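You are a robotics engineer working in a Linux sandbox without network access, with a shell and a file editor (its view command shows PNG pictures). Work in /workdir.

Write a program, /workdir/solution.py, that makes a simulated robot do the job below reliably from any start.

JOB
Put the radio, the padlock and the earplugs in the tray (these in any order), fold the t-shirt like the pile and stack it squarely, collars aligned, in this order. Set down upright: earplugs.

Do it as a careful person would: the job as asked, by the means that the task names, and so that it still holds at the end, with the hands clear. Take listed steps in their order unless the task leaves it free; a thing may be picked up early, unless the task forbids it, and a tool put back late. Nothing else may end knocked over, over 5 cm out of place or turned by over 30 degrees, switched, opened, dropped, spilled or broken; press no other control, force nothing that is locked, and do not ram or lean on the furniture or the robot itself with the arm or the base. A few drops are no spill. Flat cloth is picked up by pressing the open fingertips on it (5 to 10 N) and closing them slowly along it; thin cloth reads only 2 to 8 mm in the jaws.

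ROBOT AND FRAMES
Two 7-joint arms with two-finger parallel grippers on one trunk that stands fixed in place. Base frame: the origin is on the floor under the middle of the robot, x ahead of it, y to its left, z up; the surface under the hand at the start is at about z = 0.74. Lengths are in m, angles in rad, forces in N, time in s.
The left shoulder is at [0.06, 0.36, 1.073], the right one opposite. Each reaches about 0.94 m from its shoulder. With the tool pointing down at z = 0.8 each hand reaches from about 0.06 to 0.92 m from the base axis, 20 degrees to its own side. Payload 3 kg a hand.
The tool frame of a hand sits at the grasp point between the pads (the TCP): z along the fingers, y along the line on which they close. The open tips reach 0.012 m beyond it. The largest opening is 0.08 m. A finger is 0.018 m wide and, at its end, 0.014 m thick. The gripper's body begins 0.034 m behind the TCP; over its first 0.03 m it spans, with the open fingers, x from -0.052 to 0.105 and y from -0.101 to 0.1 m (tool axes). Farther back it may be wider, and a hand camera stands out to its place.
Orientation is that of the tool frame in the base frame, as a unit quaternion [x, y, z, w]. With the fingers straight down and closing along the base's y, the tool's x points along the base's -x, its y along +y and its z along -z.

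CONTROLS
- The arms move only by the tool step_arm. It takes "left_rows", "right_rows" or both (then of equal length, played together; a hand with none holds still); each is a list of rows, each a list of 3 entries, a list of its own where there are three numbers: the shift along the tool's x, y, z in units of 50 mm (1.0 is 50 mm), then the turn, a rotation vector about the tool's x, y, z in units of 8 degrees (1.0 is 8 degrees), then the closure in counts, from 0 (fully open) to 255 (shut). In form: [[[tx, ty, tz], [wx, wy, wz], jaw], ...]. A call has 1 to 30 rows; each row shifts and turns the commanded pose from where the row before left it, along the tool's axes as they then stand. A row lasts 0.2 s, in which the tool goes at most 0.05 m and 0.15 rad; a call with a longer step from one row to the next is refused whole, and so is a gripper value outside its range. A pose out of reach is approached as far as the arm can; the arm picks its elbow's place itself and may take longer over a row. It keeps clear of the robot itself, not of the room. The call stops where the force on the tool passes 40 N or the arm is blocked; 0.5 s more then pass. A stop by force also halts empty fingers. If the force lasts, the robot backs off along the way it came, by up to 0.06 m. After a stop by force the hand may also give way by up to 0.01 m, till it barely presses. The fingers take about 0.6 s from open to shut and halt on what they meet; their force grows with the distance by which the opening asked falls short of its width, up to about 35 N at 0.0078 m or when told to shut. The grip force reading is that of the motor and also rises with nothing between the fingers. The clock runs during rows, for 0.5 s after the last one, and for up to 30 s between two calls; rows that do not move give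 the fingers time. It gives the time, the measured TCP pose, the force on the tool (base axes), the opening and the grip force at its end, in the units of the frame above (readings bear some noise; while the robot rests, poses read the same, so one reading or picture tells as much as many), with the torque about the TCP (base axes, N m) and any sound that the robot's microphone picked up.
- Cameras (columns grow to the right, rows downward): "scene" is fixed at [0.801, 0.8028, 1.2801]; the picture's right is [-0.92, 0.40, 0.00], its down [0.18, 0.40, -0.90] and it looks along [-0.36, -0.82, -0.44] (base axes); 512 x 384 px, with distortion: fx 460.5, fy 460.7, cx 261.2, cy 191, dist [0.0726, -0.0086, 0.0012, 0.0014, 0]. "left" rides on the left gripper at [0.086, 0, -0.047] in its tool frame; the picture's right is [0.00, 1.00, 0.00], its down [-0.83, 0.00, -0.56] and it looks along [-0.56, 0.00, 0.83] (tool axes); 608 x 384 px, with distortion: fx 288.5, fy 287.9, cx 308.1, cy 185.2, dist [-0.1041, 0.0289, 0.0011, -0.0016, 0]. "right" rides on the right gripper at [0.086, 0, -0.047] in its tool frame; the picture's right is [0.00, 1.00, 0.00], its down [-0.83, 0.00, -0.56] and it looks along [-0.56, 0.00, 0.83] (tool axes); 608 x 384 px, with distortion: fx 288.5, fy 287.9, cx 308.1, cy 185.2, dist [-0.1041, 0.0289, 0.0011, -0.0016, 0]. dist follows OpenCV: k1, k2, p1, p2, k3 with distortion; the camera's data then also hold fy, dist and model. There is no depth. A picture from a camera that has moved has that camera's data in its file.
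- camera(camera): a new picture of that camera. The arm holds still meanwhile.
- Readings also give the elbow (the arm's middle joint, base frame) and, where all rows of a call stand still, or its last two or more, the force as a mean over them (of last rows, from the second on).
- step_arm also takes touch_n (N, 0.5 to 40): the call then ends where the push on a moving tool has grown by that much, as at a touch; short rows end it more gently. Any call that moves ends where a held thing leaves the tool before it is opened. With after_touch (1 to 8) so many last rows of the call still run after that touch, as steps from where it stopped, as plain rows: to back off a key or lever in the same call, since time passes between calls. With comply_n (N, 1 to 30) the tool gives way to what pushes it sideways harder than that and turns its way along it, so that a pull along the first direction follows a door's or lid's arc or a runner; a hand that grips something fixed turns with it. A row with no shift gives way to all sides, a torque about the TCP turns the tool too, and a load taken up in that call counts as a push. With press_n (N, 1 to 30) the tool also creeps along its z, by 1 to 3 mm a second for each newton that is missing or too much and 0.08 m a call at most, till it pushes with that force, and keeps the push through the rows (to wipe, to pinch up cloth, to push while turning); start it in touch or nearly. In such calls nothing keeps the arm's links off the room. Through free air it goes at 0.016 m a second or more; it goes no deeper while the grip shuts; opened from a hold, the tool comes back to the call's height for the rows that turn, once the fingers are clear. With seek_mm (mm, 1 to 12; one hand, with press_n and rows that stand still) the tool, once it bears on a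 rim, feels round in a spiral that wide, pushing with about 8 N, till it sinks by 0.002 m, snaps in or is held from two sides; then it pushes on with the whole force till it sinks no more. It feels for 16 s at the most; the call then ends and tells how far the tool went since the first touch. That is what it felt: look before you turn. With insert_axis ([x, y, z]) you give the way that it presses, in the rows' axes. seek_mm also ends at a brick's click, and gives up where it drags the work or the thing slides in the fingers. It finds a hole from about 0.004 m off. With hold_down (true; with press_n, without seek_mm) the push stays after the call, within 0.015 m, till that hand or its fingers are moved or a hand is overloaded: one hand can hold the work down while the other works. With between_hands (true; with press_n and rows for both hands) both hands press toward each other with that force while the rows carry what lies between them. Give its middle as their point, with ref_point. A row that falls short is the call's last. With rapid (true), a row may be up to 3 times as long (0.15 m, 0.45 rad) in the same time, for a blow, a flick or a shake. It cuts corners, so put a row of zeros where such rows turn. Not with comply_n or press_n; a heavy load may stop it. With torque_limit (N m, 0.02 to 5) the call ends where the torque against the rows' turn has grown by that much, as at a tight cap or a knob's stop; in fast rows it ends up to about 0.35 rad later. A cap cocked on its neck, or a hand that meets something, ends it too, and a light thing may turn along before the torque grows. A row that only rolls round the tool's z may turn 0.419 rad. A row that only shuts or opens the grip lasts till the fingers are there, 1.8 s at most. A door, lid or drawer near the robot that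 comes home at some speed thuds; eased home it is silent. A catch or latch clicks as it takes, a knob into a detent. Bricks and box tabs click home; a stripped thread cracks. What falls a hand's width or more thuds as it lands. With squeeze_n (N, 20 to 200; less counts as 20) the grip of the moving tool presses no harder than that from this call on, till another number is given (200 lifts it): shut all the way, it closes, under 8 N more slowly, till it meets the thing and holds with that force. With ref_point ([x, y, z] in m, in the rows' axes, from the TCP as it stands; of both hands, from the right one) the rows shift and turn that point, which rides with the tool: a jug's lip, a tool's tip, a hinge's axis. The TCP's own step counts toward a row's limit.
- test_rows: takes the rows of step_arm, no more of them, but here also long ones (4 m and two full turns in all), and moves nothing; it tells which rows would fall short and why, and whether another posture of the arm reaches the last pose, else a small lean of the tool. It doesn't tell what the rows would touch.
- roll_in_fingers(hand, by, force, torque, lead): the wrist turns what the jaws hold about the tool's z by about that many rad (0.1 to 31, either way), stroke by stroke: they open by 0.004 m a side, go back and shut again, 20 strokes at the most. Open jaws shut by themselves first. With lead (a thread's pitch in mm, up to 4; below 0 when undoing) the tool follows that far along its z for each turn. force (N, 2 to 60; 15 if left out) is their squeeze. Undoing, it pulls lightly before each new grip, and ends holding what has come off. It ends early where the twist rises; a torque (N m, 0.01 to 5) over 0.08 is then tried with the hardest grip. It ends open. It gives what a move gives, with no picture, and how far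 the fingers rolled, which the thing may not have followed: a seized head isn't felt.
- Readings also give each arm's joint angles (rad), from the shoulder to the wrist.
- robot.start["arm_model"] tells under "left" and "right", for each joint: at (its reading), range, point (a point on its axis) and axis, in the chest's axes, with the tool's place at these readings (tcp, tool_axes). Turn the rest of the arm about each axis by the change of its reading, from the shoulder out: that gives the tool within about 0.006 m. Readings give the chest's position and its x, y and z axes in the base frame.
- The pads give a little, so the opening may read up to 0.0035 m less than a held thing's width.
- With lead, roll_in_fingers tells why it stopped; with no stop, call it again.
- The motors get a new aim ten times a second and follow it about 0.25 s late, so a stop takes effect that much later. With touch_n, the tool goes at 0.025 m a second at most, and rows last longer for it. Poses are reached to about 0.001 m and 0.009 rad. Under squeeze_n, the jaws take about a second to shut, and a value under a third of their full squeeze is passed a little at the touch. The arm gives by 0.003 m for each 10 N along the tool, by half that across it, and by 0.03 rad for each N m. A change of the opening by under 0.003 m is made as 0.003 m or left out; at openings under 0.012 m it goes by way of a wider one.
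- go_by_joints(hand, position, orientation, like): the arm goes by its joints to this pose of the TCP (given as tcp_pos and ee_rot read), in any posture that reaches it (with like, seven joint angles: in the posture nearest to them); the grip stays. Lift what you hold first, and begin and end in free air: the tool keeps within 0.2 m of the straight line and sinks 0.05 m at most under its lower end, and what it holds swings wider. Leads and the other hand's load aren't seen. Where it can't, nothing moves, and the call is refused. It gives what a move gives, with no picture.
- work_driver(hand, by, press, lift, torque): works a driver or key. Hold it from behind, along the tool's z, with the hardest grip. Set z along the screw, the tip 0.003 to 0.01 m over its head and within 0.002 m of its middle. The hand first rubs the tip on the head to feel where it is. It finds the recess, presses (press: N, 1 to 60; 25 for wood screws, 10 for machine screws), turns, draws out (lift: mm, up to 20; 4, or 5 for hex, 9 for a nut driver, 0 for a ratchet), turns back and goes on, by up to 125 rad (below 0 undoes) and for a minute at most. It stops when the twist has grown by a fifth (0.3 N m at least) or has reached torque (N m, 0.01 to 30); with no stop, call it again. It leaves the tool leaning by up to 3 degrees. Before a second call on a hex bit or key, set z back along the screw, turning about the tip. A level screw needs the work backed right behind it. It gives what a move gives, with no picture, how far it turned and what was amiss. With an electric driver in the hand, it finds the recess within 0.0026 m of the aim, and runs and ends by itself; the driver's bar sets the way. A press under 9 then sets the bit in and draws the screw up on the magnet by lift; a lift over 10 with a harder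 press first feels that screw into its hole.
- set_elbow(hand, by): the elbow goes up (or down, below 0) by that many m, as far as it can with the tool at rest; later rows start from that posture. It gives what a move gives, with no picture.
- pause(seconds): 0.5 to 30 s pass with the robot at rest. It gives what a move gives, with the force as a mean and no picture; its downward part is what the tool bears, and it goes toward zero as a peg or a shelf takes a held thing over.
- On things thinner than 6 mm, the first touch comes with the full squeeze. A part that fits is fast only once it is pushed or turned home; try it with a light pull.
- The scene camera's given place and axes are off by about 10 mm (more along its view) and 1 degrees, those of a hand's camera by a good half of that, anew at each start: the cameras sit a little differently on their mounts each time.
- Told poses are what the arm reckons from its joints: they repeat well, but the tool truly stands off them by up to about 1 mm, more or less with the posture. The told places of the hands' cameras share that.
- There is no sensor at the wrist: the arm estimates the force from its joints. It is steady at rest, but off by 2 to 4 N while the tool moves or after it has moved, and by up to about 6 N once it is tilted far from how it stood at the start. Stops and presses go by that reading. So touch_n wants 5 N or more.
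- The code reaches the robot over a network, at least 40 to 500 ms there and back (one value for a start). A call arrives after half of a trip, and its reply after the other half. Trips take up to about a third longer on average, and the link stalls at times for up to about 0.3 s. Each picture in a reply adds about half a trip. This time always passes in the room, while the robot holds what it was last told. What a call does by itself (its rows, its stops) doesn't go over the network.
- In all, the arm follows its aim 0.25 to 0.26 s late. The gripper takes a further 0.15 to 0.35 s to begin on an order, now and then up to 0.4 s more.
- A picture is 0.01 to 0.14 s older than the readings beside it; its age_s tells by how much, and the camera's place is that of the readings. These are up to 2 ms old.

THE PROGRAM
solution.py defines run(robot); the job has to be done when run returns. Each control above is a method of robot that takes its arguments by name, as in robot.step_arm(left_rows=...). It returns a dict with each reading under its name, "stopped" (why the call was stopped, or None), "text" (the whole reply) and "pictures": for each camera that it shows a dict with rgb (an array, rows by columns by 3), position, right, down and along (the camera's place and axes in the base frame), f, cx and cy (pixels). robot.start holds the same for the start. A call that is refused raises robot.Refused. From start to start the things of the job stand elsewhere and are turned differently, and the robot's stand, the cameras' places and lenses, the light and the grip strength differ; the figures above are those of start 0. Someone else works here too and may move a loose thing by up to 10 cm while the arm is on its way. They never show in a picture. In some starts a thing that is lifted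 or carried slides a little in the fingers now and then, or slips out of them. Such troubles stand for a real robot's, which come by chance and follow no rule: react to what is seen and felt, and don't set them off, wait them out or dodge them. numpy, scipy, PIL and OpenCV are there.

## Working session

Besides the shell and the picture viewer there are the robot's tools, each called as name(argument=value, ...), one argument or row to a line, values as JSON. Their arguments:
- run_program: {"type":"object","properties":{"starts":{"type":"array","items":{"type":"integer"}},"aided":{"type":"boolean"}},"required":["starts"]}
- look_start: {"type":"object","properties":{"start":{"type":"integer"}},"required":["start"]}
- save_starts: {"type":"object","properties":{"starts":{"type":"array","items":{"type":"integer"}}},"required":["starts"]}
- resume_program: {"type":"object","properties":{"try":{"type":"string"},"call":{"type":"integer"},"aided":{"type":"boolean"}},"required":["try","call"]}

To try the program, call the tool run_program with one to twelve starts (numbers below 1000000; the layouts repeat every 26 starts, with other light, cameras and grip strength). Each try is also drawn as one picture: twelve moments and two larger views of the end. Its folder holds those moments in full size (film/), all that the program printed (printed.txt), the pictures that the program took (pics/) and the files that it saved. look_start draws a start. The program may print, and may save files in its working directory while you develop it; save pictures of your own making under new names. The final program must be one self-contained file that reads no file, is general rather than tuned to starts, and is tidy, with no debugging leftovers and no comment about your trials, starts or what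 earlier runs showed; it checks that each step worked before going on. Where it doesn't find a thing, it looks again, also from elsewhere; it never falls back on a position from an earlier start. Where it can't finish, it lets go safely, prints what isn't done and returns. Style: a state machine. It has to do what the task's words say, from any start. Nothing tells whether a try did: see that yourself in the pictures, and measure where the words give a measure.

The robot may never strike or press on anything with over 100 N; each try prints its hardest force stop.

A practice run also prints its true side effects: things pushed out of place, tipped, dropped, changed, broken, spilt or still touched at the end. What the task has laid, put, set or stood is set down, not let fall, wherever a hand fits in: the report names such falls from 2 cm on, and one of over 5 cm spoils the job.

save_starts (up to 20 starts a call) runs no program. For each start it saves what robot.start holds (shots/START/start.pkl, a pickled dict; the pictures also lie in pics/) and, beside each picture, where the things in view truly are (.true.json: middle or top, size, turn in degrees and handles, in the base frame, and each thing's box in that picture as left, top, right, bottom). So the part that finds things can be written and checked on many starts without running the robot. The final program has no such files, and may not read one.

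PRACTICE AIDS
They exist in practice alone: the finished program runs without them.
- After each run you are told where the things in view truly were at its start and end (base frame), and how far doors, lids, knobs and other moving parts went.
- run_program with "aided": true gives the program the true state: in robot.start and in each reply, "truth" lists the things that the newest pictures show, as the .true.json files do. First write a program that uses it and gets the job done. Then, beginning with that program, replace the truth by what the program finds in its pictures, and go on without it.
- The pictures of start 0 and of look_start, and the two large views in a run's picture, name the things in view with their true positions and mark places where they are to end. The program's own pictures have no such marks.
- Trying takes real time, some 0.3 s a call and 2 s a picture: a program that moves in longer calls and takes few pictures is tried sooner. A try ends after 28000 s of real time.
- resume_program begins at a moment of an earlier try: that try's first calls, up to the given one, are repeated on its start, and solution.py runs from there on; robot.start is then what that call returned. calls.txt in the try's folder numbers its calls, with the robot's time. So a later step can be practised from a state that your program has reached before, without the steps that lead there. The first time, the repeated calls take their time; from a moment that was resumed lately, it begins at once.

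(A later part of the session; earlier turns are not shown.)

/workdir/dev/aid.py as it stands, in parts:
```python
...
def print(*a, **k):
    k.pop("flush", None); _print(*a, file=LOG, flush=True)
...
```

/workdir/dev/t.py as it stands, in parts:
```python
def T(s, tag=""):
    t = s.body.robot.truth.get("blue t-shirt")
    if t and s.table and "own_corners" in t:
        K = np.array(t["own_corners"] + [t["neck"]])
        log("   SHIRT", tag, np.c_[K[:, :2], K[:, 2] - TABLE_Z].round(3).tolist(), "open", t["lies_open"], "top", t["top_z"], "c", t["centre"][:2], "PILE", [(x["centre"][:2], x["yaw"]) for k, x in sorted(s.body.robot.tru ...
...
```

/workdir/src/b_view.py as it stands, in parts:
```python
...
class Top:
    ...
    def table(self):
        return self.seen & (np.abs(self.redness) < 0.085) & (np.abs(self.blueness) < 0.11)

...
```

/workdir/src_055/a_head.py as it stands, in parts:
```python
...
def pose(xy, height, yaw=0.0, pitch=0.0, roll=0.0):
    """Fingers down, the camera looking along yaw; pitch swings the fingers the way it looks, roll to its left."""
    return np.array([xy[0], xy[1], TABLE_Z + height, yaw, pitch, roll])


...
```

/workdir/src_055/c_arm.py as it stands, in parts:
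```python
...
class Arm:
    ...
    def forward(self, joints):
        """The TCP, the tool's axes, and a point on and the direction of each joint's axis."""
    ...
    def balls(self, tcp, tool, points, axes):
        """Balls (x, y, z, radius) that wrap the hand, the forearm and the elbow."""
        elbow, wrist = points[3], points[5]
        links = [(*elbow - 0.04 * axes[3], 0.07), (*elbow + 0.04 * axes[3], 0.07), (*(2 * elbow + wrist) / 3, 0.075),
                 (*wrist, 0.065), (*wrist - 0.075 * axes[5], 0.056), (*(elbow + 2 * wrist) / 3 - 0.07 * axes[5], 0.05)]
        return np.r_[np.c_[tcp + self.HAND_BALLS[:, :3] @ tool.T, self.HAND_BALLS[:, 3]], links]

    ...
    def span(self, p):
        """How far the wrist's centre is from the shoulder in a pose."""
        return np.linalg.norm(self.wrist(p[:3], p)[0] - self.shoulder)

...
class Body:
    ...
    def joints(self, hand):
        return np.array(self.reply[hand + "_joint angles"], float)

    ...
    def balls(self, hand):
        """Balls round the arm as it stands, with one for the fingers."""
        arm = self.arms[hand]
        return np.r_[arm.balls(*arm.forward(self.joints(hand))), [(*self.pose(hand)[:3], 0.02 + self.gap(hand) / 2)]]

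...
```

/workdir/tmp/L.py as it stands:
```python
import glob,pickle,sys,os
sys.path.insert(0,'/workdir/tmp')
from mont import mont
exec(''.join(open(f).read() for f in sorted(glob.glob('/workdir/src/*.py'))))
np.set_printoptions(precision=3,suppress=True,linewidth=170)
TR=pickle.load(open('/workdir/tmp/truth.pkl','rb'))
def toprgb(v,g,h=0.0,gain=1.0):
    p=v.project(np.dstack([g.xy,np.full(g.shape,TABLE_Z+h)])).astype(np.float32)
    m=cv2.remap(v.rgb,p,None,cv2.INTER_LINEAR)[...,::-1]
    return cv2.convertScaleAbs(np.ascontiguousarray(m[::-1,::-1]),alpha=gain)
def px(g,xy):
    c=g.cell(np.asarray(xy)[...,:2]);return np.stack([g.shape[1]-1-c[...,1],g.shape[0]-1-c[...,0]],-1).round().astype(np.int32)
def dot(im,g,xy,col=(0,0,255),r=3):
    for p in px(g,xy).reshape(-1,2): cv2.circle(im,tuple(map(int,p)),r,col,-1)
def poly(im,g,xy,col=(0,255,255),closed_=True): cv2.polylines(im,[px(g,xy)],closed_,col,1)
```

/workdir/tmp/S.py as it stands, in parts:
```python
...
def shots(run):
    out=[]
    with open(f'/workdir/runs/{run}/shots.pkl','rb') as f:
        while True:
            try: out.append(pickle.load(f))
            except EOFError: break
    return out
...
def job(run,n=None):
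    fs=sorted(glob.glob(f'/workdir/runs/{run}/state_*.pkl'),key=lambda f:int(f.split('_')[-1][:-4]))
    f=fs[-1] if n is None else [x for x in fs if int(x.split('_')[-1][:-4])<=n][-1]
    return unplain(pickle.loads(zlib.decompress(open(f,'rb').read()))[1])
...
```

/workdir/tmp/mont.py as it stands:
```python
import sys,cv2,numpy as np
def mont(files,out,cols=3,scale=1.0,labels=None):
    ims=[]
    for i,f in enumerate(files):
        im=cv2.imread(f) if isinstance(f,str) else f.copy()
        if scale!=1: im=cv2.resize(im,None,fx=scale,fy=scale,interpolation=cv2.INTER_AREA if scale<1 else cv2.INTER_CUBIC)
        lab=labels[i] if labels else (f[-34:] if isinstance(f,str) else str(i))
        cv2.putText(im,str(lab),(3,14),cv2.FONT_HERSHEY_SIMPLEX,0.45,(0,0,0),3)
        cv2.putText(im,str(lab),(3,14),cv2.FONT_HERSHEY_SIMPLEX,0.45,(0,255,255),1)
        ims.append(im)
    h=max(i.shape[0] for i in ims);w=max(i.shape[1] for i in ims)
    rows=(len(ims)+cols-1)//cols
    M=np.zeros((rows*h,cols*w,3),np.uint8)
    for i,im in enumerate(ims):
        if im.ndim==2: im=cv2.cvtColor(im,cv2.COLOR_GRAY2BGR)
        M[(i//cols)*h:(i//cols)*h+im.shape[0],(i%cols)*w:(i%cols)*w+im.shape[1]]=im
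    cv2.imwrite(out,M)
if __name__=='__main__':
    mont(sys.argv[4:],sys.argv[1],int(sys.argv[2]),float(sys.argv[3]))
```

```bash
cd /workdir && grep -n -m1 -B22 -A12 "TROUBLE" runs/057_start109/log.txt | cut -c1-260; echo; grep -n -m1 -B42 -A22 "TROUBLE" runs/057_start118/log.txt | cut -c1-240
```

```text
270-STATE stack after #195 cpu 27.5
271-  #196 [400.1|2646] step n=5 {'rapid': True} l:[0.543 0.163 0.991] g80.2 F[-0. -0.  3.] r:[ 0.54  -0.072  0.99 ] g29.6 F[ 1.  0. -1.] 
272-  #197 [402.2|2649] step n=3 {'rapid': True} l:[0.519 0.124 0.8  ] g47.1 F[-1. -0.  4.] r:[ 0.516 -0.032  0.8  ] g46.7 F[-0.  1.  1.] 
273-  #198 [403.4|2661] step n=2  l:[0.521 0.125 0.763] g47.1 F[-0. -0.  6.] r:[ 0.516 -0.031  0.763] g46.7 F[-0.  1.  3.] 
274-  #199 [406.4|2730] step n=11 {'press_n': 8} l:[0.544 0.125 0.761] g8.0 F[-3.  1.  8.] r:[ 0.54  -0.031  0.762] g6.8 F[-1.  1.  9.] 
275-  #200 [409.3|2777] step n=11  l:[0.645 0.125 1.015] g7.6 F[-1. -2.  1.] r:[ 0.64  -0.035  1.014] g6.8 F[-0.  1. -1.] 
276-  #201 [413.2|2816] step n=12  l:[0.594 0.399 1.018] g7.6 F[-1. -2.  2.] r:[0.589 0.235 1.016] g6.8 F[ 0.  1. -1.] 
277-  #202 [418.4|2871] step n=18  l:[0.37  0.399 0.811] g7.6 F[ 0. -2.  3.] r:[0.369 0.236 0.811] g6.8 F[0. 1. 0.] 
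278-  #203 [419.7|2892] step n=3  l:[0.37  0.399 0.815] g39.5 F[-1.  0.  1.] r:[0.37  0.236 0.815] g39.9 F[ 0.  1. -1.] 
279-  #204 [421.5|2911] step n=5  l:[0.369 0.4   0.941] g39.5 F[ 0. -1.  1.] r:[0.369 0.236 0.94 ] g39.9 F[-1.  1. -2.] 
280-STATE check_stack after #204 cpu 27.7
281-  #205 [424.2|2915] go_b n= {'hand': 'right'} l:[0.37  0.399 0.94 ] g39.5 F[ 0. -0.  1.] r:[ 0.42  -0.319  1.08 ] g39.9 F[ 1.  2. -3.] 
282-  #206 [427.4|2920] go_b n= {'hand': 'left'} l:[0.509 0.438 1.12 ] g39.5 F[-0. -2.  1.] r:[ 0.42 -0.32  1.08] g39.9 F[-1.  0. -2.] 
283-  #207 look left shot 45
284-  #208 [429.6|2924] go_b n= {'hand': 'left'} l:[0.51  0.197 1.12 ] g39.5 F[1. 2. 1.] r:[ 0.42 -0.32  1.08] g39.9 F[ 0.  0. -2.] 
285-  #209 look left shot 46
286-   jut check_stack 1 0.0025 box [0.461 0.317] [0.24  0.206] -0.004 pile [0.472 0.317] [0.232 0.202] 0.005 overlap [0.017 0.003]
287-   jut check_stack -1 0.0020 box [0.461 0.317] [0.24  0.206] -0.004 pile [0.472 0.317] [0.232 0.202] 0.005 overlap [0.017 0.003]
288-   SHIRT -> return_pile [[0.579, 0.361, 0.054], [0.553, 0.278, 0.06], [0.504, 0.288, 0.047], [0.45, 0.359, 0.062], [0.578, 0.317, 0.049]] open 0.27 top 0.816 c [0.462, 0.319] PILE [([0.48, 0.315], -88.0), ([0.486, 0.318], -91.0)]
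289-   area 0.0471 sheet (array([0.583, 0.   ]), array([0.476, 0.352]), 0.01) packet (array([0.624, 0.045]), array([0.233, 0.202]), np.float64(-0.01)) pile (array([0.461, 0.317]), array([0.24 , 0.206]), np.float64(-0.004)) goal (array([0.472, 0.317]), array([0
290-STATE return_pile after #209 cpu 28.1
291-  #210 [433.9|2932] step n=6 {'rapid': True} l:[0.313 0.317 0.888] g79.8 F[ 0. -1.  3.] 
292:TROUBLE return_pile the arm did not get there (out of reach) line 2082
293-   SHIRT -> return_pile [[0.579, 0.361, 0.054], [0.553, 0.278, 0.06], [0.504, 0.288, 0.047], [0.45, 0.359, 0.062], [0.578, 0.317, 0.049]] open 0.27 top 0.816 c [0.462, 0.319] PILE [([0.48, 0.315], -88.0), ([0.486, 0.318], -91.0)]
294-   area 0.0471 sheet (array([0.583, 0.   ]), array([0.476, 0.352]), 0.01) packet (array([0.624, 0.045]), array([0.233, 0.202]), np.float64(-0.01)) pile (array([0.461, 0.317]), array([0.24 , 0.206]), np.float64(-0.004)) goal (array([0.472, 0.317]), array([0
295-STATE return_pile after #210 cpu 28.2
296-  #211 [435.2|2935] step n=2 {'rapid': True} l:[0.314 0.317 0.887] g79.8 F[ 0. -1.  2.] 
297-TROUBLE return_pile the arm did not get there (out of reach) line 2082
298-   SHIRT -> return_pile [[0.579, 0.361, 0.054], [0.553, 0.278, 0.06], [0.504, 0.288, 0.047], [0.45, 0.359, 0.062], [0.578, 0.317, 0.049]] open 0.27 top 0.816 c [0.462, 0.319] PILE [([0.48, 0.315], -88.0), ([0.486, 0.318], -91.0)]
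299-   area 0.0471 sheet (array([0.583, 0.   ]), array([0.476, 0.352]), 0.01) packet (array([0.624, 0.045]), array([0.233, 0.202]), np.float64(-0.01)) pile (array([0.461, 0.317]), array([0.24 , 0.206]), np.float64(-0.004)) goal (array([0.472, 0.317]), array([0
300-STATE return_pile after #211 cpu 28.3
301-  #212 [436.5|2936] step n=2 {'rapid': True} l:[0.313 0.317 0.887] g79.8 F[-0. -2.  2.] 
302-TROUBLE return_pile the arm did not get there (out of reach) line 2082
303-   SHIRT -> return_pile [[0.579, 0.361, 0.054], [0.553, 0.278, 0.06], [0.504, 0.288, 0.047], [0.45, 0.359, 0.062], [0.578, 0.317, 0.049]] open 0.27 top 0.816 c [0.462, 0.319] PILE [([0.48, 0.315], -88.0), ([0.486, 0.318], -91.0)]
304-   area 0.0471 sheet (array([0.583, 0.   ]), array([0.476, 0.352]), 0.01) packet (array([0.624, 0.045]), array([0.233, 0.202]), np.float64(-0.01)) pile (array([0.461, 0.317]), array([0.24 , 0.206]), np.float64(-0.004)) goal (array([0.472, 0.317]), array([0

21-  #16 [39.9|73] step n=2  r:[ 0.506 -0.337  0.86 ] g71.9 F[ 1. -0.  0.] 
22-  #17 look right shot 9
23-  #18 [42.3|77] step n=4  r:[ 0.512 -0.372  0.792] g71.9 F[-1. -1.  1.] 
24-  #19 [44.6|79] step n=4 {'touch_n': 8} r:[ 0.511 -0.371  0.756] g71.9 F[1. 0. 1.] 
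25-  #20 [46.5|82] step n=1  r:[ 0.511 -0.371  0.756] g49.9 F[ 1. -0.  2.] 
26-STATE place_item after #20 cpu 11.3
27-  #21 [47.8|85] step n=2  r:[ 0.511 -0.372  0.807] g49.9 F[ 0. -0.  0.] 
28-  #22 [50.3|88] step n=8  r:[ 0.731 -0.338  0.807] g49.9 F[ 0.  1. -1.] 
29-  #23 look right shot 10
30-  #24 [54.1|96] step n=6 {'touch_n': 6} r:[ 0.729 -0.338  0.76 ] g49.9 F[ 1.  1. -0.] stopped in row 6 (right hand): the force on the tool changed by as muc
31-  #25 [55.8|98] step n=3  r:[ 0.729 -0.338  0.761] g61.8 F[2. 1. 1.] 
32-  #26 [57.5|101] step n=4  r:[ 0.73  -0.338  0.859] g61.8 F[ 1.  0. -0.] 
33-STATE check_item after #26 cpu 11.4
34-  #27 look right shot 11
35-STATE choose_item after #27 cpu 11.5
36-STATE pick_item after #27 cpu 11.6
37-  #28 [59.5|104] step n=2  r:[ 0.73  -0.338  0.911] g61.8 F[ 1. -0.  1.] 
38-  #29 [64.0|109] go_b n= {'hand': 'right'} l:[0.42 0.44 1.16] g80.1 F[-1. -0. -1.] r:[ 0.548 -0.153  0.92 ] g61.8 F[ 1. -1. -1.] 
39-  #30 [65.9|112] step n=2  r:[ 0.548 -0.153  0.859] g59.0 F[1. 1. 2.] 
40-  #31 look right shot 12
41-  #32 [68.0|116] step n=3  r:[ 0.548 -0.154  0.782] g59.0 F[0. 1. 2.] 
42-  #33 [69.9|120] step n=3 {'touch_n': 8} r:[ 0.547 -0.154  0.756] g59.0 F[0. 0. 2.] 
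43-  #34 [71.9|124] step n=1  r:[ 0.547 -0.153  0.757] g37.4 F[0. 0. 2.] 
44-STATE place_item after #34 cpu 11.8
45-  #35 [73.2|126] step n=2  r:[ 0.548 -0.153  0.806] g37.4 F[ 0.  0. -2.] 
46-  #36 [75.6|131] step n=8  r:[ 0.661 -0.383  0.808] g37.4 F[-0. -2.  1.] 
47-  #37 look right shot 13
48-  #38 [79.4|138] step n=6 {'touch_n': 6} r:[ 0.66  -0.384  0.761] g37.4 F[1. 1. 1.] stopped in row 6 (right hand): the force on the tool changed by as muc
49-  #39 [81.1|140] step n=3  r:[ 0.66  -0.384  0.761] g49.5 F[1. 1. 0.] 
50-  #40 [82.8|142] step n=4  r:[ 0.659 -0.384  0.86 ] g49.5 F[ 1. -0. -1.] 
51-STATE check_item after #40 cpu 11.9
52-  #41 look right shot 14
53-STATE choose_item after #41 cpu 12.0
54-STATE pick_item after #41 cpu 12.1
55-  #42 [85.7|147] go_b n= {'hand': 'left'} l:[0.36 0.63 1.08] g80.1 F[-0.  2.  1.] r:[ 0.66  -0.383  0.86 ] g49.5 F[ 2.  0. -0.] 
56-  #43 [87.1|148] step n=2  r:[ 0.66  -0.383  0.911] g49.5 F[ 0. -1.  2.] 
57-  #44 [89.8|152] go_b n= {'hand': 'right'} l:[0.36 0.63 1.08] g80.1 F[-1.  0. -0.] r:[0.508 0.224 0.92 ] g49.5 F[ 1. -1.  0.] 
58-  #45 [91.3|154] step n=2  r:[0.508 0.224 0.86 ] g65.6 F[-1.  1.  2.] 
59-  #46 look right shot 15
60-  #47 [93.5|158] step n=3  r:[0.509 0.221 0.807] g65.6 F[-0. -0.  1.] 
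61-  #48 [96.0|161] step n=4 {'touch_n': 8} r:[0.508 0.223 0.768] g65.6 F[-0.  0.  2.] 
62-  #49 [97.7|162] step n=1  r:[0.508 0.222 0.768] g0.0 F[-0. -0.  2.] 
63:TROUBLE pick_item the earplugs is not in the grip line 1552
64-  #50 [99.8|164] step n=6  r:[0.508 0.222 0.89 ] g0.0 F[-0.  0.  0.] 
65-STATE check_item after #50 cpu 12.3
66-  #51 look right shot 16
67-STATE choose_item after #51 cpu 12.4
68-STATE pick_item after #51 cpu 12.5
69-  #52 [101.6|168] step n=1  r:[0.508 0.222 0.91 ] g0.0 F[1. 1. 1.] 
70-  #53 [103.7|171] go_b n= {'hand': 'right'} l:[0.36 0.63 1.08] g80.1 F[ 0. -0. -2.] r:[0.44  0.177 0.92 ] g0.0 F[-0. -2.  2.] 
71-  #54 [105.1|172] step n=2  r:[0.44  0.177 0.859] g65.6 F[ 1. -0.  3.] 
72-  #55 look right shot 17
73-  #56 [107.2|176] step n=3  r:[0.432 0.177 0.808] g65.6 F[ 0. -1.  1.] 
74-  #57 [109.7|179] step n=5 {'touch_n': 8} r:[0.432 0.178 0.768] g65.6 F[ 1. -1.  1.] 
75-  #58 [111.2|181] step n=1  r:[0.432 0.178 0.768] g40.9 F[ 1. -1.  4.] 
76-STATE place_item after #58 cpu 12.7
77-  #59 [112.5|185] step n=2  r:[0.432 0.176 0.818] g40.9 F[ 0.  0. -1.] 
78-  #60 [117.0|193] step n=18  r:[ 0.645 -0.333  0.821] g40.7 F[-0. -2.  0.] 
79-  #61 look right shot 18
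80-  #62 [120.7|202] step n=6 {'touch_n': 6} r:[ 0.645 -0.333  0.774] g40.7 F[-0. -1.  1.] stopped in row 6 (right hand): the force on the tool changed by as muc
81-  #63 [122.6|205] step n=3  r:[ 0.645 -0.333  0.774] g55.7 F[ 0. -0.  1.] 
82-  #64 [124.2|207] step n=3  r:[ 0.644 -0.334  0.86 ] g55.7 F[-0. -0.  2.] 
83-STATE check_item after #64 cpu 12.8
84-  #65 look right shot 19
85-  #66 [126.3|212] step n=2  r:[ 0.644 -0.334  0.91 ] g55.7 F[0. 2. 2.] 
```

```bash
cd /workdir && export PYTHONPATH=$PYTHONPATH:tmp && sed -n 83,100p runs/057_start118/log.txt | cut -c1-200; sed -n 36,90p runs/057_start147/log.txt | cut -c1-220; python3 tmp/S.py tmp/a.png 3 0.8 057_start118:15,16,17,18,19,20,21,22,23; cat tmp/S.py
```

```text
STATE check_item after #64 cpu 12.8
  #65 look right shot 19
  #66 [126.3|212] step n=2  r:[ 0.644 -0.334  0.91 ] g55.7 F[0. 2. 2.] 
  #67 [129.2|217] go_b n= {'hand': 'right'} l:[0.36 0.63 1.08] g80.1 F[-2. -0. -0.] r:[ 0.644 -0.315  1.1  ] g55.7 F[0. 0. 3.] 
  #68 look right shot 20
  #69 [131.2|221] step n=2  r:[ 0.608 -0.279  1.1  ] g55.7 F[2. 1. 1.] 
  #70 look right shot 21
  #71 [134.2|228] go_b n= {'hand': 'right'} l:[0.36 0.63 1.08] g80.1 F[-0.  1. -1.] r:[ 0.42 -0.32  1.08] g55.7 F[0. 2. 1.] 
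  #72 [138.0|235] go_b n= {'hand': 'left'} l:[0.589 0.003 1.1  ] g80.1 F[-1.  0. -0.] r:[ 0.42 -0.32  1.08] g55.7 F[ 2.  1. -1.] 
  #73 look left shot 22
  #74 [141.5|243] go_b n= {'hand': 'left'} l:[0.59  0.301 1.1  ] g80.1 F[-2.  1. -1.] r:[ 0.42 -0.32  1.08] g55.7 F[ 1. -0.  0.] 
  #75 look left shot 23
STATE choose_item after #75 cpu 13.8
STATE read_shirt after #75 cpu 13.8
  #76 [144.0|248] step n=4  l:[0.518 0.229 1.189] g80.1 F[-1.  1. -1.] 
  #77 [146.7|252] go_b n= {'hand': 'right'} l:[0.518 0.23  1.19 ] g80.1 F[-1.  1. -0.] r:[ 0.518 -0.121  1.19 ] g55.7 F[ 0. -2.  1.] 
  #78 look left shot 24
  #79 look right shot 25
STATE pick_item after #27 cpu 11.4
  #28 [60.5|118] step n=2  r:[ 0.54 -0.43  0.91] g62.0 F[-0.  0. -2.] 
  #29 [63.6|122] go_b n= {'hand': 'right'} l:[0.42 0.44 1.16] g80.0 F[ 0. -0. -0.] r:[ 0.367 -0.284  0.92 ] g62.0 F[-2. -0. -2.] 
  #30 [65.4|124] step n=2  r:[ 0.367 -0.285  0.86 ] g58.9 F[-1.  0. -1.] 
  #31 look right shot 12
  #32 [67.6|128] step n=3  r:[ 0.366 -0.284  0.782] g58.9 F[-1. -0. -1.] 
  #33 [69.5|130] step n=3 {'touch_n': 8} r:[ 0.367 -0.282  0.756] g58.9 F[-2.  0.  0.] 
  #34 [71.5|133] step n=1  r:[ 0.367 -0.282  0.756] g37.5 F[-2.  1.  0.] 
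STATE place_item after #34 cpu 11.5
  #35 [73.0|136] step n=2  r:[ 0.367 -0.284  0.808] g27.6 F[-0. -0. -2.] stopped in row 2 (right hand): the held thing left the tool; the comma
TROUBLE place_item the padlock did not arrive line 1570
  #36 [74.5|138] step n=3  r:[ 0.367 -0.283  0.808] g0.0 F[-0.  0. -2.] 
  #37 [76.2|139] step n=4  r:[ 0.368 -0.284  0.89 ] g0.0 F[-2.  0. -1.] 
STATE check_item after #37 cpu 11.6
  #38 look right shot 13
STATE choose_item after #38 cpu 11.7
STATE pick_item after #38 cpu 11.8
  #39 [78.2|143] step n=1  r:[ 0.367 -0.284  0.91 ] g0.0 F[-1. -0. -1.] 
  #40 [79.2|144] step n=1  r:[ 0.367 -0.288  0.92 ] g0.0 F[ 1.  0. -1.] 
  #41 [81.2|146] step n=2  r:[ 0.365 -0.288  0.86 ] g59.5 F[-2.  0. -1.] 
  #42 look right shot 14
  #43 [83.5|150] step n=4  r:[ 0.367 -0.289  0.782] g59.5 F[-1. -0. -1.] 
  #44 [85.5|153] step n=3 {'touch_n': 8} r:[ 0.366 -0.288  0.756] g59.5 F[-1.  0.  1.] 
  #45 [87.6|155] step n=1  r:[ 0.366 -0.288  0.756] g37.5 F[-1.  0.  1.] 
STATE place_item after #45 cpu 12.0
  #46 [89.0|158] step n=2  r:[ 0.367 -0.289  0.807] g37.5 F[-0.  0. -2.] 
  #47 [93.8|168] step n=20  r:[ 0.586 -0.339  0.807] g37.5 F[-0. -1. -0.] 
  #48 look right shot 15
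  #49 [97.3|179] step n=6 {'touch_n': 6} r:[ 0.585 -0.339  0.764] g37.5 F[ 0. -2.  1.] stopped in row 6 (right hand): the force on the tool changed by as muc
  #50 [99.2|181] step n=3  r:[ 0.585 -0.339  0.764] g49.6 F[-0. -2.  0.] 
  #51 [101.0|184] step n=4  r:[ 0.585 -0.34   0.86 ] g49.6 F[1. 0. 0.] 
STATE check_item after #51 cpu 12.1
  #52 look right shot 16
STATE choose_item after #52 cpu 12.2
STATE pick_item after #52 cpu 12.8
  #53 [104.2|189] go_b n= {'hand': 'left'} l:[0.321 0.424 0.92 ] g80.0 F[ 1. -1. -1.] r:[ 0.585 -0.34   0.86 ] g49.6 F[ 1. -0.  0.] 
  #54 [106.0|191] step n=2  l:[0.323 0.423 0.86 ] g66.0 F[ 2.  0. -0.] 
  #55 look left shot 17
  #56 [108.1|195] step n=3  l:[0.324 0.426 0.807] g66.0 F[ 1. -1. -0.] 
  #57 [110.5|198] step n=4 {'touch_n': 8} l:[0.324 0.425 0.768] g66.0 F[ 2. -1.  0.] 
  #58 [112.5|201] step n=1  l:[0.324 0.425 0.768] g41.2 F[ 2. -1.  0.] 
STATE place_item after #58 cpu 12.9
  #59 [113.8|204] step n=2  l:[0.325 0.426 0.821] g41.2 F[ 2.  1. -2.] 
  #60 [116.2|208] step n=8  l:[0.466 0.202 0.82 ] g41.2 F[ 0.  1. -1.] 
  #61 [118.6|212] step n=6 {'touch_n': 6} l:[0.468 0.204 0.781] g0.0 F[ 0. -1. -0.] stopped in row 5 (left hand): the held thing left the tool; the comman
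TROUBLE place_item the earplugs left the grip line 1577
  #62 [120.5|215] step n=5  l:[0.468 0.204 0.89 ] g0.0 F[-1. -0. -1.] 
  #63 [121.8|216] step n=2  r:[ 0.585 -0.34   0.89 ] g49.6 F[ 0. -1. -1.] 
STATE check_item after #63 cpu 13.0
  #64 look left shot 18
STATE choose_item after #64 cpu 13.1
STATE pick_item after #64 cpu 13.2
  #65 [123.6|220] step n=1  l:[0.467 0.204 0.909] g0.0 F[-1. -1. -2.] 
  #66 [126.1|223] go_b n= {'hand': 'left'} l:[0.36 0.63 1.08] g0.0 F[ 1. -0.  0.] r:[ 0.585 -0.34   0.89 ] g49.6 F[ 1. -1.  0.] 
  #67 [127.2|225] step n=1  r:[ 0.584 -0.34   0.91 ] g49.6 F[ 0. -1. -0.] 
from L import *
import zlib
def shots(run):
    out=[]
    with open(f'/workdir/runs/{run}/shots.pkl','rb') as f:
        while True:
            try: out.append(pickle.load(f))
            except EOFError: break
    return out
def rgb(s): return cv2.imdecode(s['png'],cv2.IMREAD_COLOR)
def view(s):
    v=View(dict(s['pic'],rgb=rgb(s)),s['hand'],s['gap'])
    v.mount(s['mount']); v.clear=np.unpackbits(s['clear'])[:v.clear.size].reshape(v.clear.shape)>0
    return v
def unplain(o):
    if isinstance(o, Counter): return o
    if isinstance(o, dict):
        if "__kind__" in o: return [k for k in ITEMS if k.name == o["__kind__"]][0]
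        d = {k: unplain(v) for k, v in o.items() if k != "__class__"}
        if "__class__" in o:
            if o["__class__"] not in globals(): return None
            x = object.__new__(globals()[o["__class__"]]); x.__dict__.update(d); return x
        return d
    if isinstance(o, (list, tuple)): return type(o)(unplain(v) for v in o)
    return o
def job(run,n=None):
    fs=sorted(glob.glob(f'/workdir/runs/{run}/state_*.pkl'),key=lambda f:int(f.split('_')[-1][:-4]))
    f=fs[-1] if n is None else [x for x in fs if int(x.split('_')[-1][:-4])<=n][-1]
    return unplain(pickle.loads(zlib.decompress(open(f,'rb').read()))[1])
if __name__=='__main__':
    # S.py out cols scale run:idx,idx ...
    ims=[];labs=[]
    for a in sys.argv[4:]:
        r,i=a.split(':');S=shots(r)
        if i[0].isalpha(): i=','.join(str(k) for k,x in enumerate(S) if x['state'] in i.split(',') or x['state']+'/'+x['hand'][0] in i.split(',')) or '9999'
        idx=range(*[int(x) if x else len(S) for x in i.split('..')]) if '..' in i else map(int,i.split(','))
        for k in idx:
            if k<len(S): ims.append(rgb(S[k])[...,::-1].copy());labs.append(f"{r[4:]} {k} #{S[k]['n']} {S[k]['state']} {S[k]['hand'][0]}")
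    mont(ims,sys.argv[1],int(sys.argv[2]),float(sys.argv[3]),labs)
def marked(x,scale=1.0,gain=1.6):
    im=cv2.convertScaleAbs(rgb(x)[...,::-1].copy(),alpha=gain);im=cv2.resize(im,None,fx=scale,fy=scale,interpolation=cv2.INTER_CUBIC)
    if x['hand']!='scene':
        t=x['truth']['blue t-shirt'];v=view(x)
        for p,n in zip(v.project(np.array(t['own_corners']+[t['neck']]))*scale,('H1','H2','B','A','N')):
            cv2.circle(im,tuple(map(int,p)),3,(0,0,255),-1);cv2.putText(im,n,(int(p[0])+4,int(p[1])),0,0.5,(0,255,255),1)
    return im
```

View /workdir/tmp/a.png

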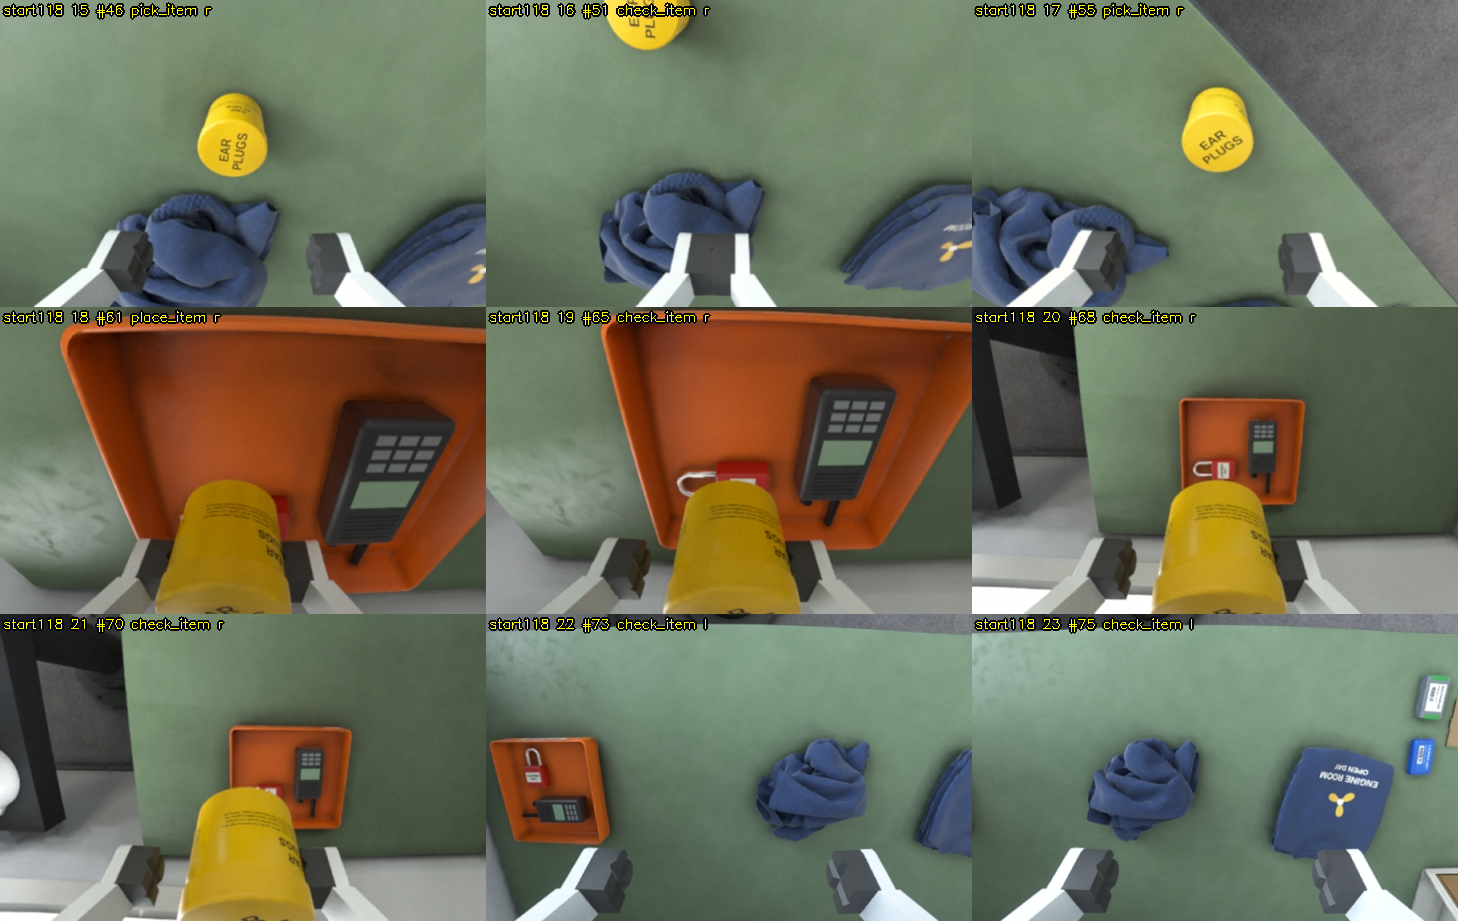

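```bash
cd /workdir && export PYTHONPATH=$PYTHONPATH:tmp && sed -n 100,135p runs/057_start118/log.txt | cut -c1-200; python3 - <<'E'
from S import *
S=shots('057_start118')
for i,x in enumerate(S[14:32],14):
    t=x['truth'].get('earplugs'); print(i,x['n'],x['state'],x['hand'],t and {k:t[k] for k in t if k not in('box','name')})
E
python3 tmp/S.py tmp/a.png 3 0.8 057_start118:24..33
```

```text
  #79 look right shot 25
   SHIRT -> tow_tip [[0.608, 0.175, 0.002], [0.676, 0.129, 0.004], [0.678, 0.072, 0.001], [0.627, 0.245, 0.001], [0.786, 0.139, 0.009]] open 0.18 top 0.828 c [0.686, 0.159] PILE [([0.723, 0.525], -100
   area 0.0339 sheet None packet None pile (array([0.714, 0.518]), array([0.218, 0.203]), np.float64(-0.191)) goal None False
STATE tow_tip after #79 cpu 14.1
  #80 [150.7|261] go_b n= {'hand': 'left'} l:[0.42 0.4  1.08] g80.1 F[-1.  0. -1.] r:[ 0.518 -0.121  1.19 ] g55.7 F[ 1. -0.  0.] 
  #81 [152.8|264] go_b n= {'hand': 'left'} l:[0.36 0.63 1.08] g80.1 F[-1. -0.  0.] r:[ 0.518 -0.121  1.19 ] g55.7 F[ 1.  0. -0.] 
  #82 [154.8|268] go_b n= {'hand': 'right'} l:[0.36 0.63 1.08] g80.1 F[-1.  0.  0.] r:[0.453 0.252 1.04 ] g55.7 F[ 2. -0. -0.] 
  #83 look right shot 26
  #84 [158.7|275] go_b n= {'hand': 'right'} l:[0.36 0.63 1.08] g80.1 F[-2. -0. -1.] r:[ 0.42 -0.32  1.08] g55.7 F[ 1. -1. -1.] 
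  #85 [161.5|278] step n=9 {'rapid': True} l:[0.613 0.244 0.799] g29.9 F[-1.  1. -1.] 
  #86 [162.8|285] step n=2  l:[0.614 0.243 0.762] g29.9 F[-2.  0.  0.] 
  #87 [171.9|437] step n=11 {'press_n': 7} l:[0.614 0.242 0.755] g6.2 F[-4. -0.  8.] 
  #88 [174.7|491] step n=9 {'rapid': True} l:[0.427 0.188 0.759] g4.4 F[-2.  2.  0.] 
  #89 [176.2|516] step n=3  l:[0.427 0.188 0.763] g30.4 F[-1.  2. -3.] 
STATE tow_tip after #89 cpu 14.7
  #90 [178.2|532] step n=4  l:[0.427 0.188 0.91 ] g30.4 F[-0.  1. -1.] 
  #91 [180.1|535] go_b n= {'hand': 'left'} l:[0.42 0.4  1.08] g30.4 F[-2.  1. -0.] r:[ 0.42 -0.32  1.08] g55.7 F[ 2. -0.  1.] 
  #92 [183.3|539] go_b n= {'hand': 'right'} l:[0.42  0.399 1.08 ] g30.4 F[-1. -1. -0.] r:[0.42  0.188 1.04 ] g55.7 F[2. 1. 1.] 
  #93 look right shot 27
  #94 [185.8|544] step n=4 {'rapid': True} r:[0.424 0.192 0.8  ] g30.6 F[-0.  0.  2.] 
  #95 [187.1|552] step n=2  r:[0.425 0.194 0.762] g30.6 F[0. 0. 3.] 
  #96 [195.6|716] step n=11 {'press_n': 7} r:[0.425 0.194 0.757] g7.5 F[-1. -2.  8.] 
  #97 [199.3|796] step n=14 {'rapid': True} r:[ 0.53  -0.112  0.818] g4.6 F[ 0. -0.  2.] 
STATE take_second after #97 cpu 15.4
  #98 [202.4|875] step n=6 {'rapid': True} l:[0.649 0.161 0.961] g80.1 F[-2.  0. -1.] 
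  #99 look left shot 28
  #100 [206.0|929] step n=6 {'rapid': True} l:[0.594 0.083 0.799] g27.9 F[-2.  2.  1.] 
  #101 [207.4|953] step n=2  l:[0.593 0.083 0.762] g27.9 F[-2.  1. -0.] 
  #102 [211.1|1010] step n=11 {'press_n': 7} l:[0.594 0.082 0.754] g2.2 F[0. 1. 5.] 
STATE open_out after #102 cpu 15.9
  #103 [215.4|1087] step n=12 {'rapid': True} l:[0.369 0.275 1.136] g2.2 F[-2. -0. -2.] r:[ 0.37  -0.186  1.139] g4.6 F[-1.  0.  1.] 
  #104 [219.8|1173] step n=14 {'rapid': True} l:[0.767 0.274 0.789] g2.2 F[-2.  0. -1.] r:[ 0.769 -0.186  0.791] g4.6 F[-1.  0.  3.] 
  #105 [222.0|1209] step n=3  l:[0.766 0.274 0.793] g30.1 F[-1.  0. -1.] r:[ 0.768 -0.187  0.795] g29.7 F[-0.  0.  2.] 
STATE read_shirt after #105 cpu 16.3
  #106 [223.6|1212] step n=2  l:[0.766 0.274 0.87 ] g30.1 F[ 0.  0. -2.] r:[ 0.768 -0.187  0.87 ] g29.7 F[ 2. -1. -0.] 
  #107 [226.4|1215] step n=6 {'rapid': True} l:[0.52  0.227 1.19 ] g80.1 F[-2.  2.  1.] r:[ 0.518 -0.12   1.189] g79.9 F[3. 0. 2.] 
14 41 check_item right {'centre': [0.508, 0.223, 0.762], 'size': [0.044, 0.044, 0.045], 'yaw': 171.0, 'tilt': 0, 'foot_top_z': [0.74, 0.785]}
15 46 pick_item right {'centre': [0.508, 0.223, 0.762], 'size': [0.044, 0.044, 0.045], 'yaw': 171.0, 'tilt': 0, 'foot_top_z': [0.74, 0.785]}
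16 51 check_item right {'centre': [0.432, 0.177, 0.762], 'size': [0.044, 0.044, 0.045], 'yaw': 174.0, 'tilt': 0, 'foot_top_z': [0.74, 0.785]}
17 55 pick_item right {'centre': [0.432, 0.177, 0.762], 'size': [0.044, 0.044, 0.045], 'yaw': 174.0, 'tilt': 0, 'foot_top_z': [0.74, 0.785]}
18 61 place_item right {'centre': [0.645, -0.333, 0.813], 'size': [0.044, 0.044, 0.045], 'yaw': 38.0, 'tilt': 0, 'foot_top_z': [0.79, 0.835]}
19 65 check_item right {'centre': [0.652, -0.333, 0.853], 'size': [0.044, 0.044, 0.045], 'yaw': 37.0, 'tilt': 2, 'foot_top_z': [0.83, 0.876]}
20 68 check_item right {'centre': [0.652, -0.311, 1.093], 'size': [0.044, 0.044, 0.045], 'yaw': 36.0, 'tilt': 21, 'foot_top_z': [1.061, 1.125]}
21 70 check_item right {'centre': [0.615, -0.275, 1.093], 'size': [0.044, 0.044, 0.045], 'yaw': 36.0, 'tilt': 21, 'foot_top_z': [1.061, 1.125]}
22 73 check_item left {'centre': [0.427, -0.318, 1.072], 'size': [0.044, 0.044, 0.045], 'yaw': 40.0, 'tilt': 2, 'foot_top_z': [1.049, 1.095]}
23 75 check_item left {'centre': [0.427, -0.318, 1.072], 'size': [0.044, 0.044, 0.045], 'yaw': 40.0, 'tilt': 2, 'foot_top_z': [1.049, 1.095]}
24 78 read_shirt left {'centre': [0.514, -0.114, 1.183], 'size': [0.044, 0.044, 0.045], 'yaw': 125.0, 'tilt': 18, 'foot_top_z': [1.152, 1.214]}
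25 79 read_shirt right {'centre': [0.514, -0.115, 1.183], 'size': [0.044, 0.044, 0.045], 'yaw': 125.0, 'tilt': 18, 'foot_top_z': [1.152, 1.214]}
26 83 tow_tip right {'centre': [0.452, 0.259, 1.031], 'size': [0.044, 0.044, 0.045], 'yaw': 127.0, 'tilt': 2, 'foot_top_z': [1.008, 1.055]}
27 93 tow_tip right {'centre': [0.566, 0.355, 0.762], 'size': [0.044, 0.044, 0.045], 'yaw': 162.0, 'tilt': 88, 'foot_top_z': [0.733, 0.79]}
28 99 take_second left {'centre': [0.566, 0.355, 0.762], 'size': [0.044, 0.044, 0.045], 'yaw': 162.0, 'tilt': 88, 'foot_top_z': [0.733, 0.79]}
29 108 read_shirt left {'centre': [0.566, 0.355, 0.762], 'size': [0.044, 0.044, 0.045], 'yaw': 162.0, 'tilt': 88, 'foot_top_z': [0.733, 0.79]}
30 109 read_shirt right {'centre': [0.566, 0.355, 0.762], 'size': [0.044, 0.044, 0.045], 'yaw': 162.0, 'tilt': 88, 'foot_top_z': [0.733, 0.79]}
31 119 read_shirt left {'centre': [0.566, 0.355, 0.762], 'size': [0.044, 0.044, 0.045], 'yaw': 162.0, 'tilt': 88, 'foot_top_z': [0.733, 0.79]}
```

View /workdir/tmp/a.png

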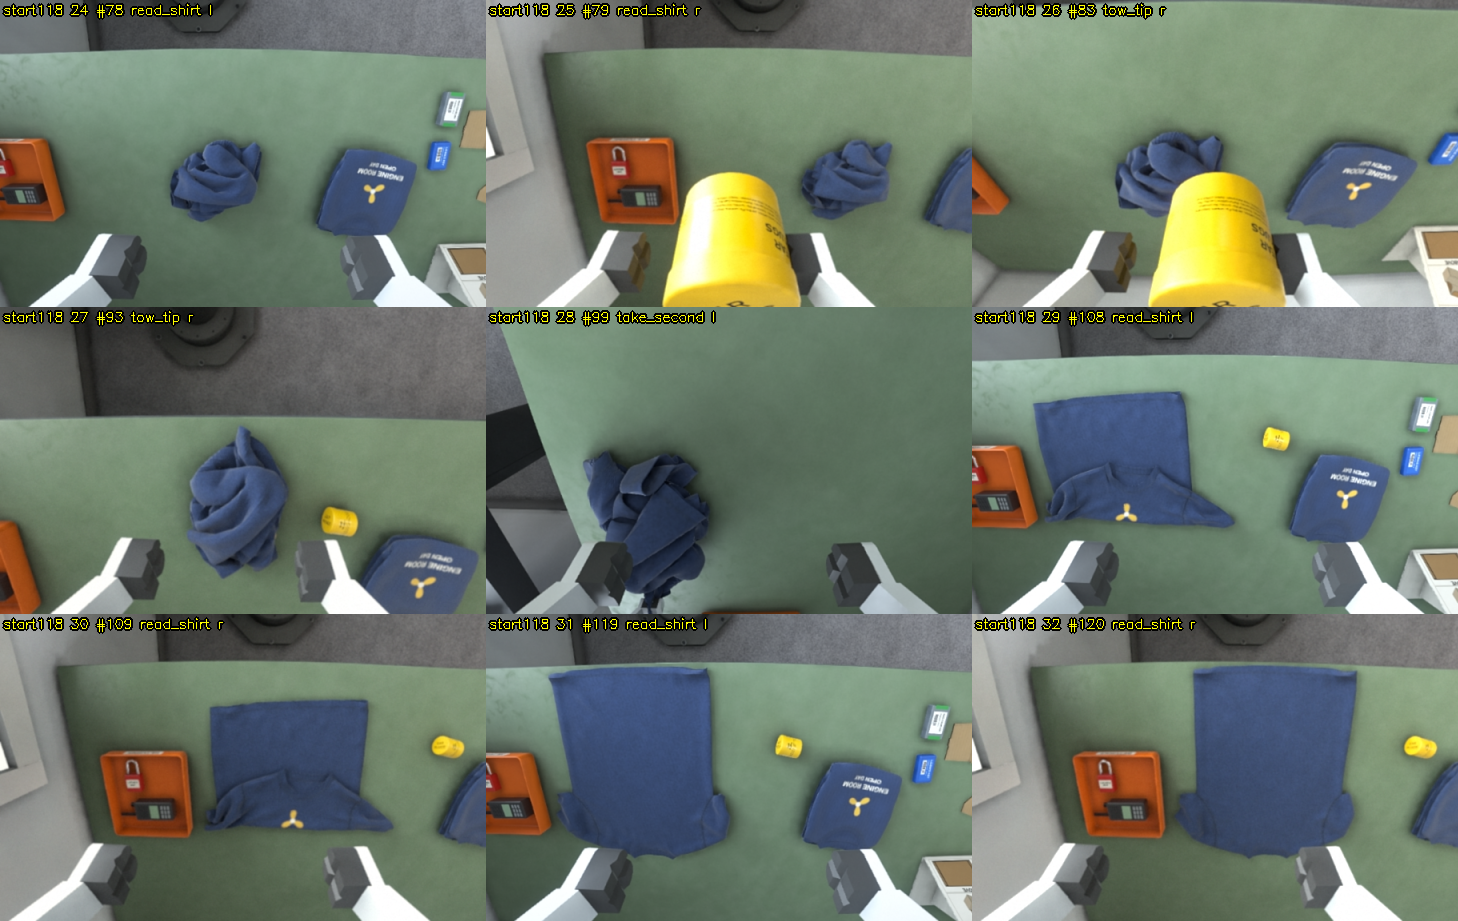

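```bash
cd /workdir && export PYTHONPATH=$PYTHONPATH:tmp && cat tmp/L.py | head -20; python3 - <<'E'
from S import *
for run,n in (('057_start109',212),('057_start147',176)):
    j=job(run,n);b=j.body;a=b.arms['left']
    print(run,b.pose('left').round(3),b.joints('left').round(3),'span',a.span(b.pose('left')));print(a.limits.T.round(2), 'edge',j.table.edge)
    print(b.balls('left').round(3))
    print(b.pose('right').round(3),b.joints('right').round(3),b.arms['right'].span(b.pose('right')))
q=b.joints('left').copy()
for e in (2.7,2.8,2.9,2.95,3.0,3.05):
    q[3]=e;t,tool,p,ax=a.forward(q);print(e,np.linalg.norm(p[5]-a.shoulder))
E
grep -h -A8 "^STATE fold_half" runs/05[3-7]_*/log.txt | grep "n=3  l:" | awk '{print $5,$6,$7}' | sort | head -20; grep -h -A1 "^STATE return_pile" runs/05[3-7]_*/log.txt | grep -o "l:\[[^]]*\]" | sort | head -12
```

```text
import glob,pickle,sys,os
sys.path.insert(0,'/workdir/tmp')
from mont import mont
exec(''.join(open(f).read() for f in sorted(glob.glob('/workdir/src/*.py'))))
np.set_printoptions(precision=3,suppress=True,linewidth=170)
TR=pickle.load(open('/workdir/tmp/truth.pkl','rb'))
def toprgb(v,g,h=0.0,gain=1.0):
    p=v.project(np.dstack([g.xy,np.full(g.shape,TABLE_Z+h)])).astype(np.float32)
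    m=cv2.remap(v.rgb,p,None,cv2.INTER_LINEAR)[...,::-1]
    return cv2.convertScaleAbs(np.ascontiguousarray(m[::-1,::-1]),alpha=gain)
def px(g,xy):
    c=g.cell(np.asarray(xy)[...,:2]);return np.stack([g.shape[1]-1-c[...,1],g.shape[0]-1-c[...,0]],-1).round().astype(np.int32)
def dot(im,g,xy,col=(0,0,255),r=3):
    for p in px(g,xy).reshape(-1,2): cv2.circle(im,tuple(map(int,p)),r,col,-1)
def poly(im,g,xy,col=(0,255,255),closed_=True): cv2.polylines(im,[px(g,xy)],closed_,col,1)
057_start109 [ 0.313  0.317  0.887 -0.    -0.004 -0.002] [-0.82  -1.723  1.51   3.033  1.525  1.731 -0.712] span 0.1711299615119002
[[-2.86 -1.73 -2.86  0.1  -2.86 -0.58 -3.65]
 [ 2.86  1.73  2.86  3.04  2.86  3.12  2.08]] edge 0.388
[[ 0.33   0.231  0.937  0.017]
 [ 0.331  0.403  0.937  0.017]
 [ 0.296  0.231  0.937  0.017]
 [ 0.297  0.403  0.937  0.017]
 [ 0.313  0.247  0.967  0.032]
 [ 0.314  0.387  0.967  0.032]
 [ 0.225  0.317  0.942  0.022]
 [ 0.345  0.317  0.945  0.024]
 [ 0.264  0.317  1.012  0.04 ]
 [ 0.314  0.317  1.027  0.055]
 [ 0.314  0.317  1.094  0.062]
 [ 0.314  0.317  1.142  0.05 ]
 [-0.088  0.078  0.991  0.07 ]
 [-0.099  0.072  1.069  0.07 ]
 [ 0.02   0.137  1.051  0.075]
 [ 0.247  0.26   1.094  0.065]
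 [ 0.296  0.203  1.094  0.056]
 [ 0.179  0.145  1.073  0.05 ]
 [ 0.313  0.317  0.887  0.06 ]]
[ 0.42  -0.319  1.08   1.503 -0.004  0.001] [ 0.127 -0.588 -0.014  2.615 -0.012  1.117 -1.381] 0.3478866340286081
057_start147 [ 0.212  0.071  0.822 -0.955  0.21  -0.004] [ 1.899  0.131 -1.054  2.943 -1.075 -0.157  0.99 ] span 0.20896788933738955
[[-2.86 -1.73 -2.86  0.1  -2.86 -0.58 -3.65]
 [ 2.86  1.73  2.86  3.04  2.86  3.12  2.08]] edge 0.23800000000000002
[[0.146 0.016 0.874 0.017]
 [0.286 0.116 0.874 0.017]
 [0.126 0.043 0.867 0.017]
 [0.267 0.143 0.867 0.017]
 [0.146 0.044 0.9   0.032]
 [0.26  0.125 0.9   0.032]
 [0.156 0.151 0.857 0.022]
 [0.223 0.055 0.885 0.024]
 [0.169 0.132 0.934 0.04 ]
 [0.196 0.095 0.959 0.055]
 [0.188 0.107 1.024 0.062]
 [0.183 0.115 1.071 0.05 ]
 [0.072 0.233 1.376 0.07 ]
 [0.131 0.286 1.386 0.07 ]
 [0.141 0.235 1.259 0.075]
 [0.221 0.188 1.014 0.065]
 [0.152 0.214 1.001 0.056]
 [0.117 0.236 1.124 0.05 ]
 [0.212 0.071 0.822 0.035]]
[ 0.227 -0.077  0.89   0.997  0.201  0.   ] [ 0.613 -0.351  0.639  3.033  0.686  0.253 -0.41 ] 0.20128445753947727
2.7 0.3212531177164579
2.8 0.2894668951493825
2.9 0.2571934418546736
2.95 0.24092879675644888
3.0 0.22461521381057203
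3.05 0.2082867658082708
l:[ 0.349 -0.058
l:[ 0.36 -0.004
l:[ 0.378 -0.058
l:[0.21 0.067 0.771]
l:[0.265 0.006 0.775]
l:[0.31 0.069 0.773]
l:[0.316 0.085 0.773]
l:[0.318 0.062 0.775]
l:[0.36 0.08 0.773]
l:[0.361 0.073 0.772]
l:[0.361 0.09 0.774]
l:[0.362 0.022 0.775]
l:[0.363 0.027 0.777]
l:[0.366 0.071 0.776]
l:[0.366 0.084 0.774]
l:[0.368 0.076 0.777]
l:[0.373 0.022 0.771]
l:[0.375 0.092 0.773]
l:[0.401 0.112 0.773]
l:[0.404 0.032 0.772]
l:[0.313 0.317 0.875]
l:[0.313 0.317 0.887]
l:[0.313 0.317 0.887]
l:[0.313 0.317 0.887]
l:[0.313 0.317 0.887]
l:[0.313 0.317 0.887]
l:[0.313 0.317 0.887]
l:[0.313 0.317 0.887]
l:[0.313 0.317 0.887]
l:[0.313 0.317 0.888]
l:[0.313 0.317 0.888]
l:[0.313 0.318 0.887]
```

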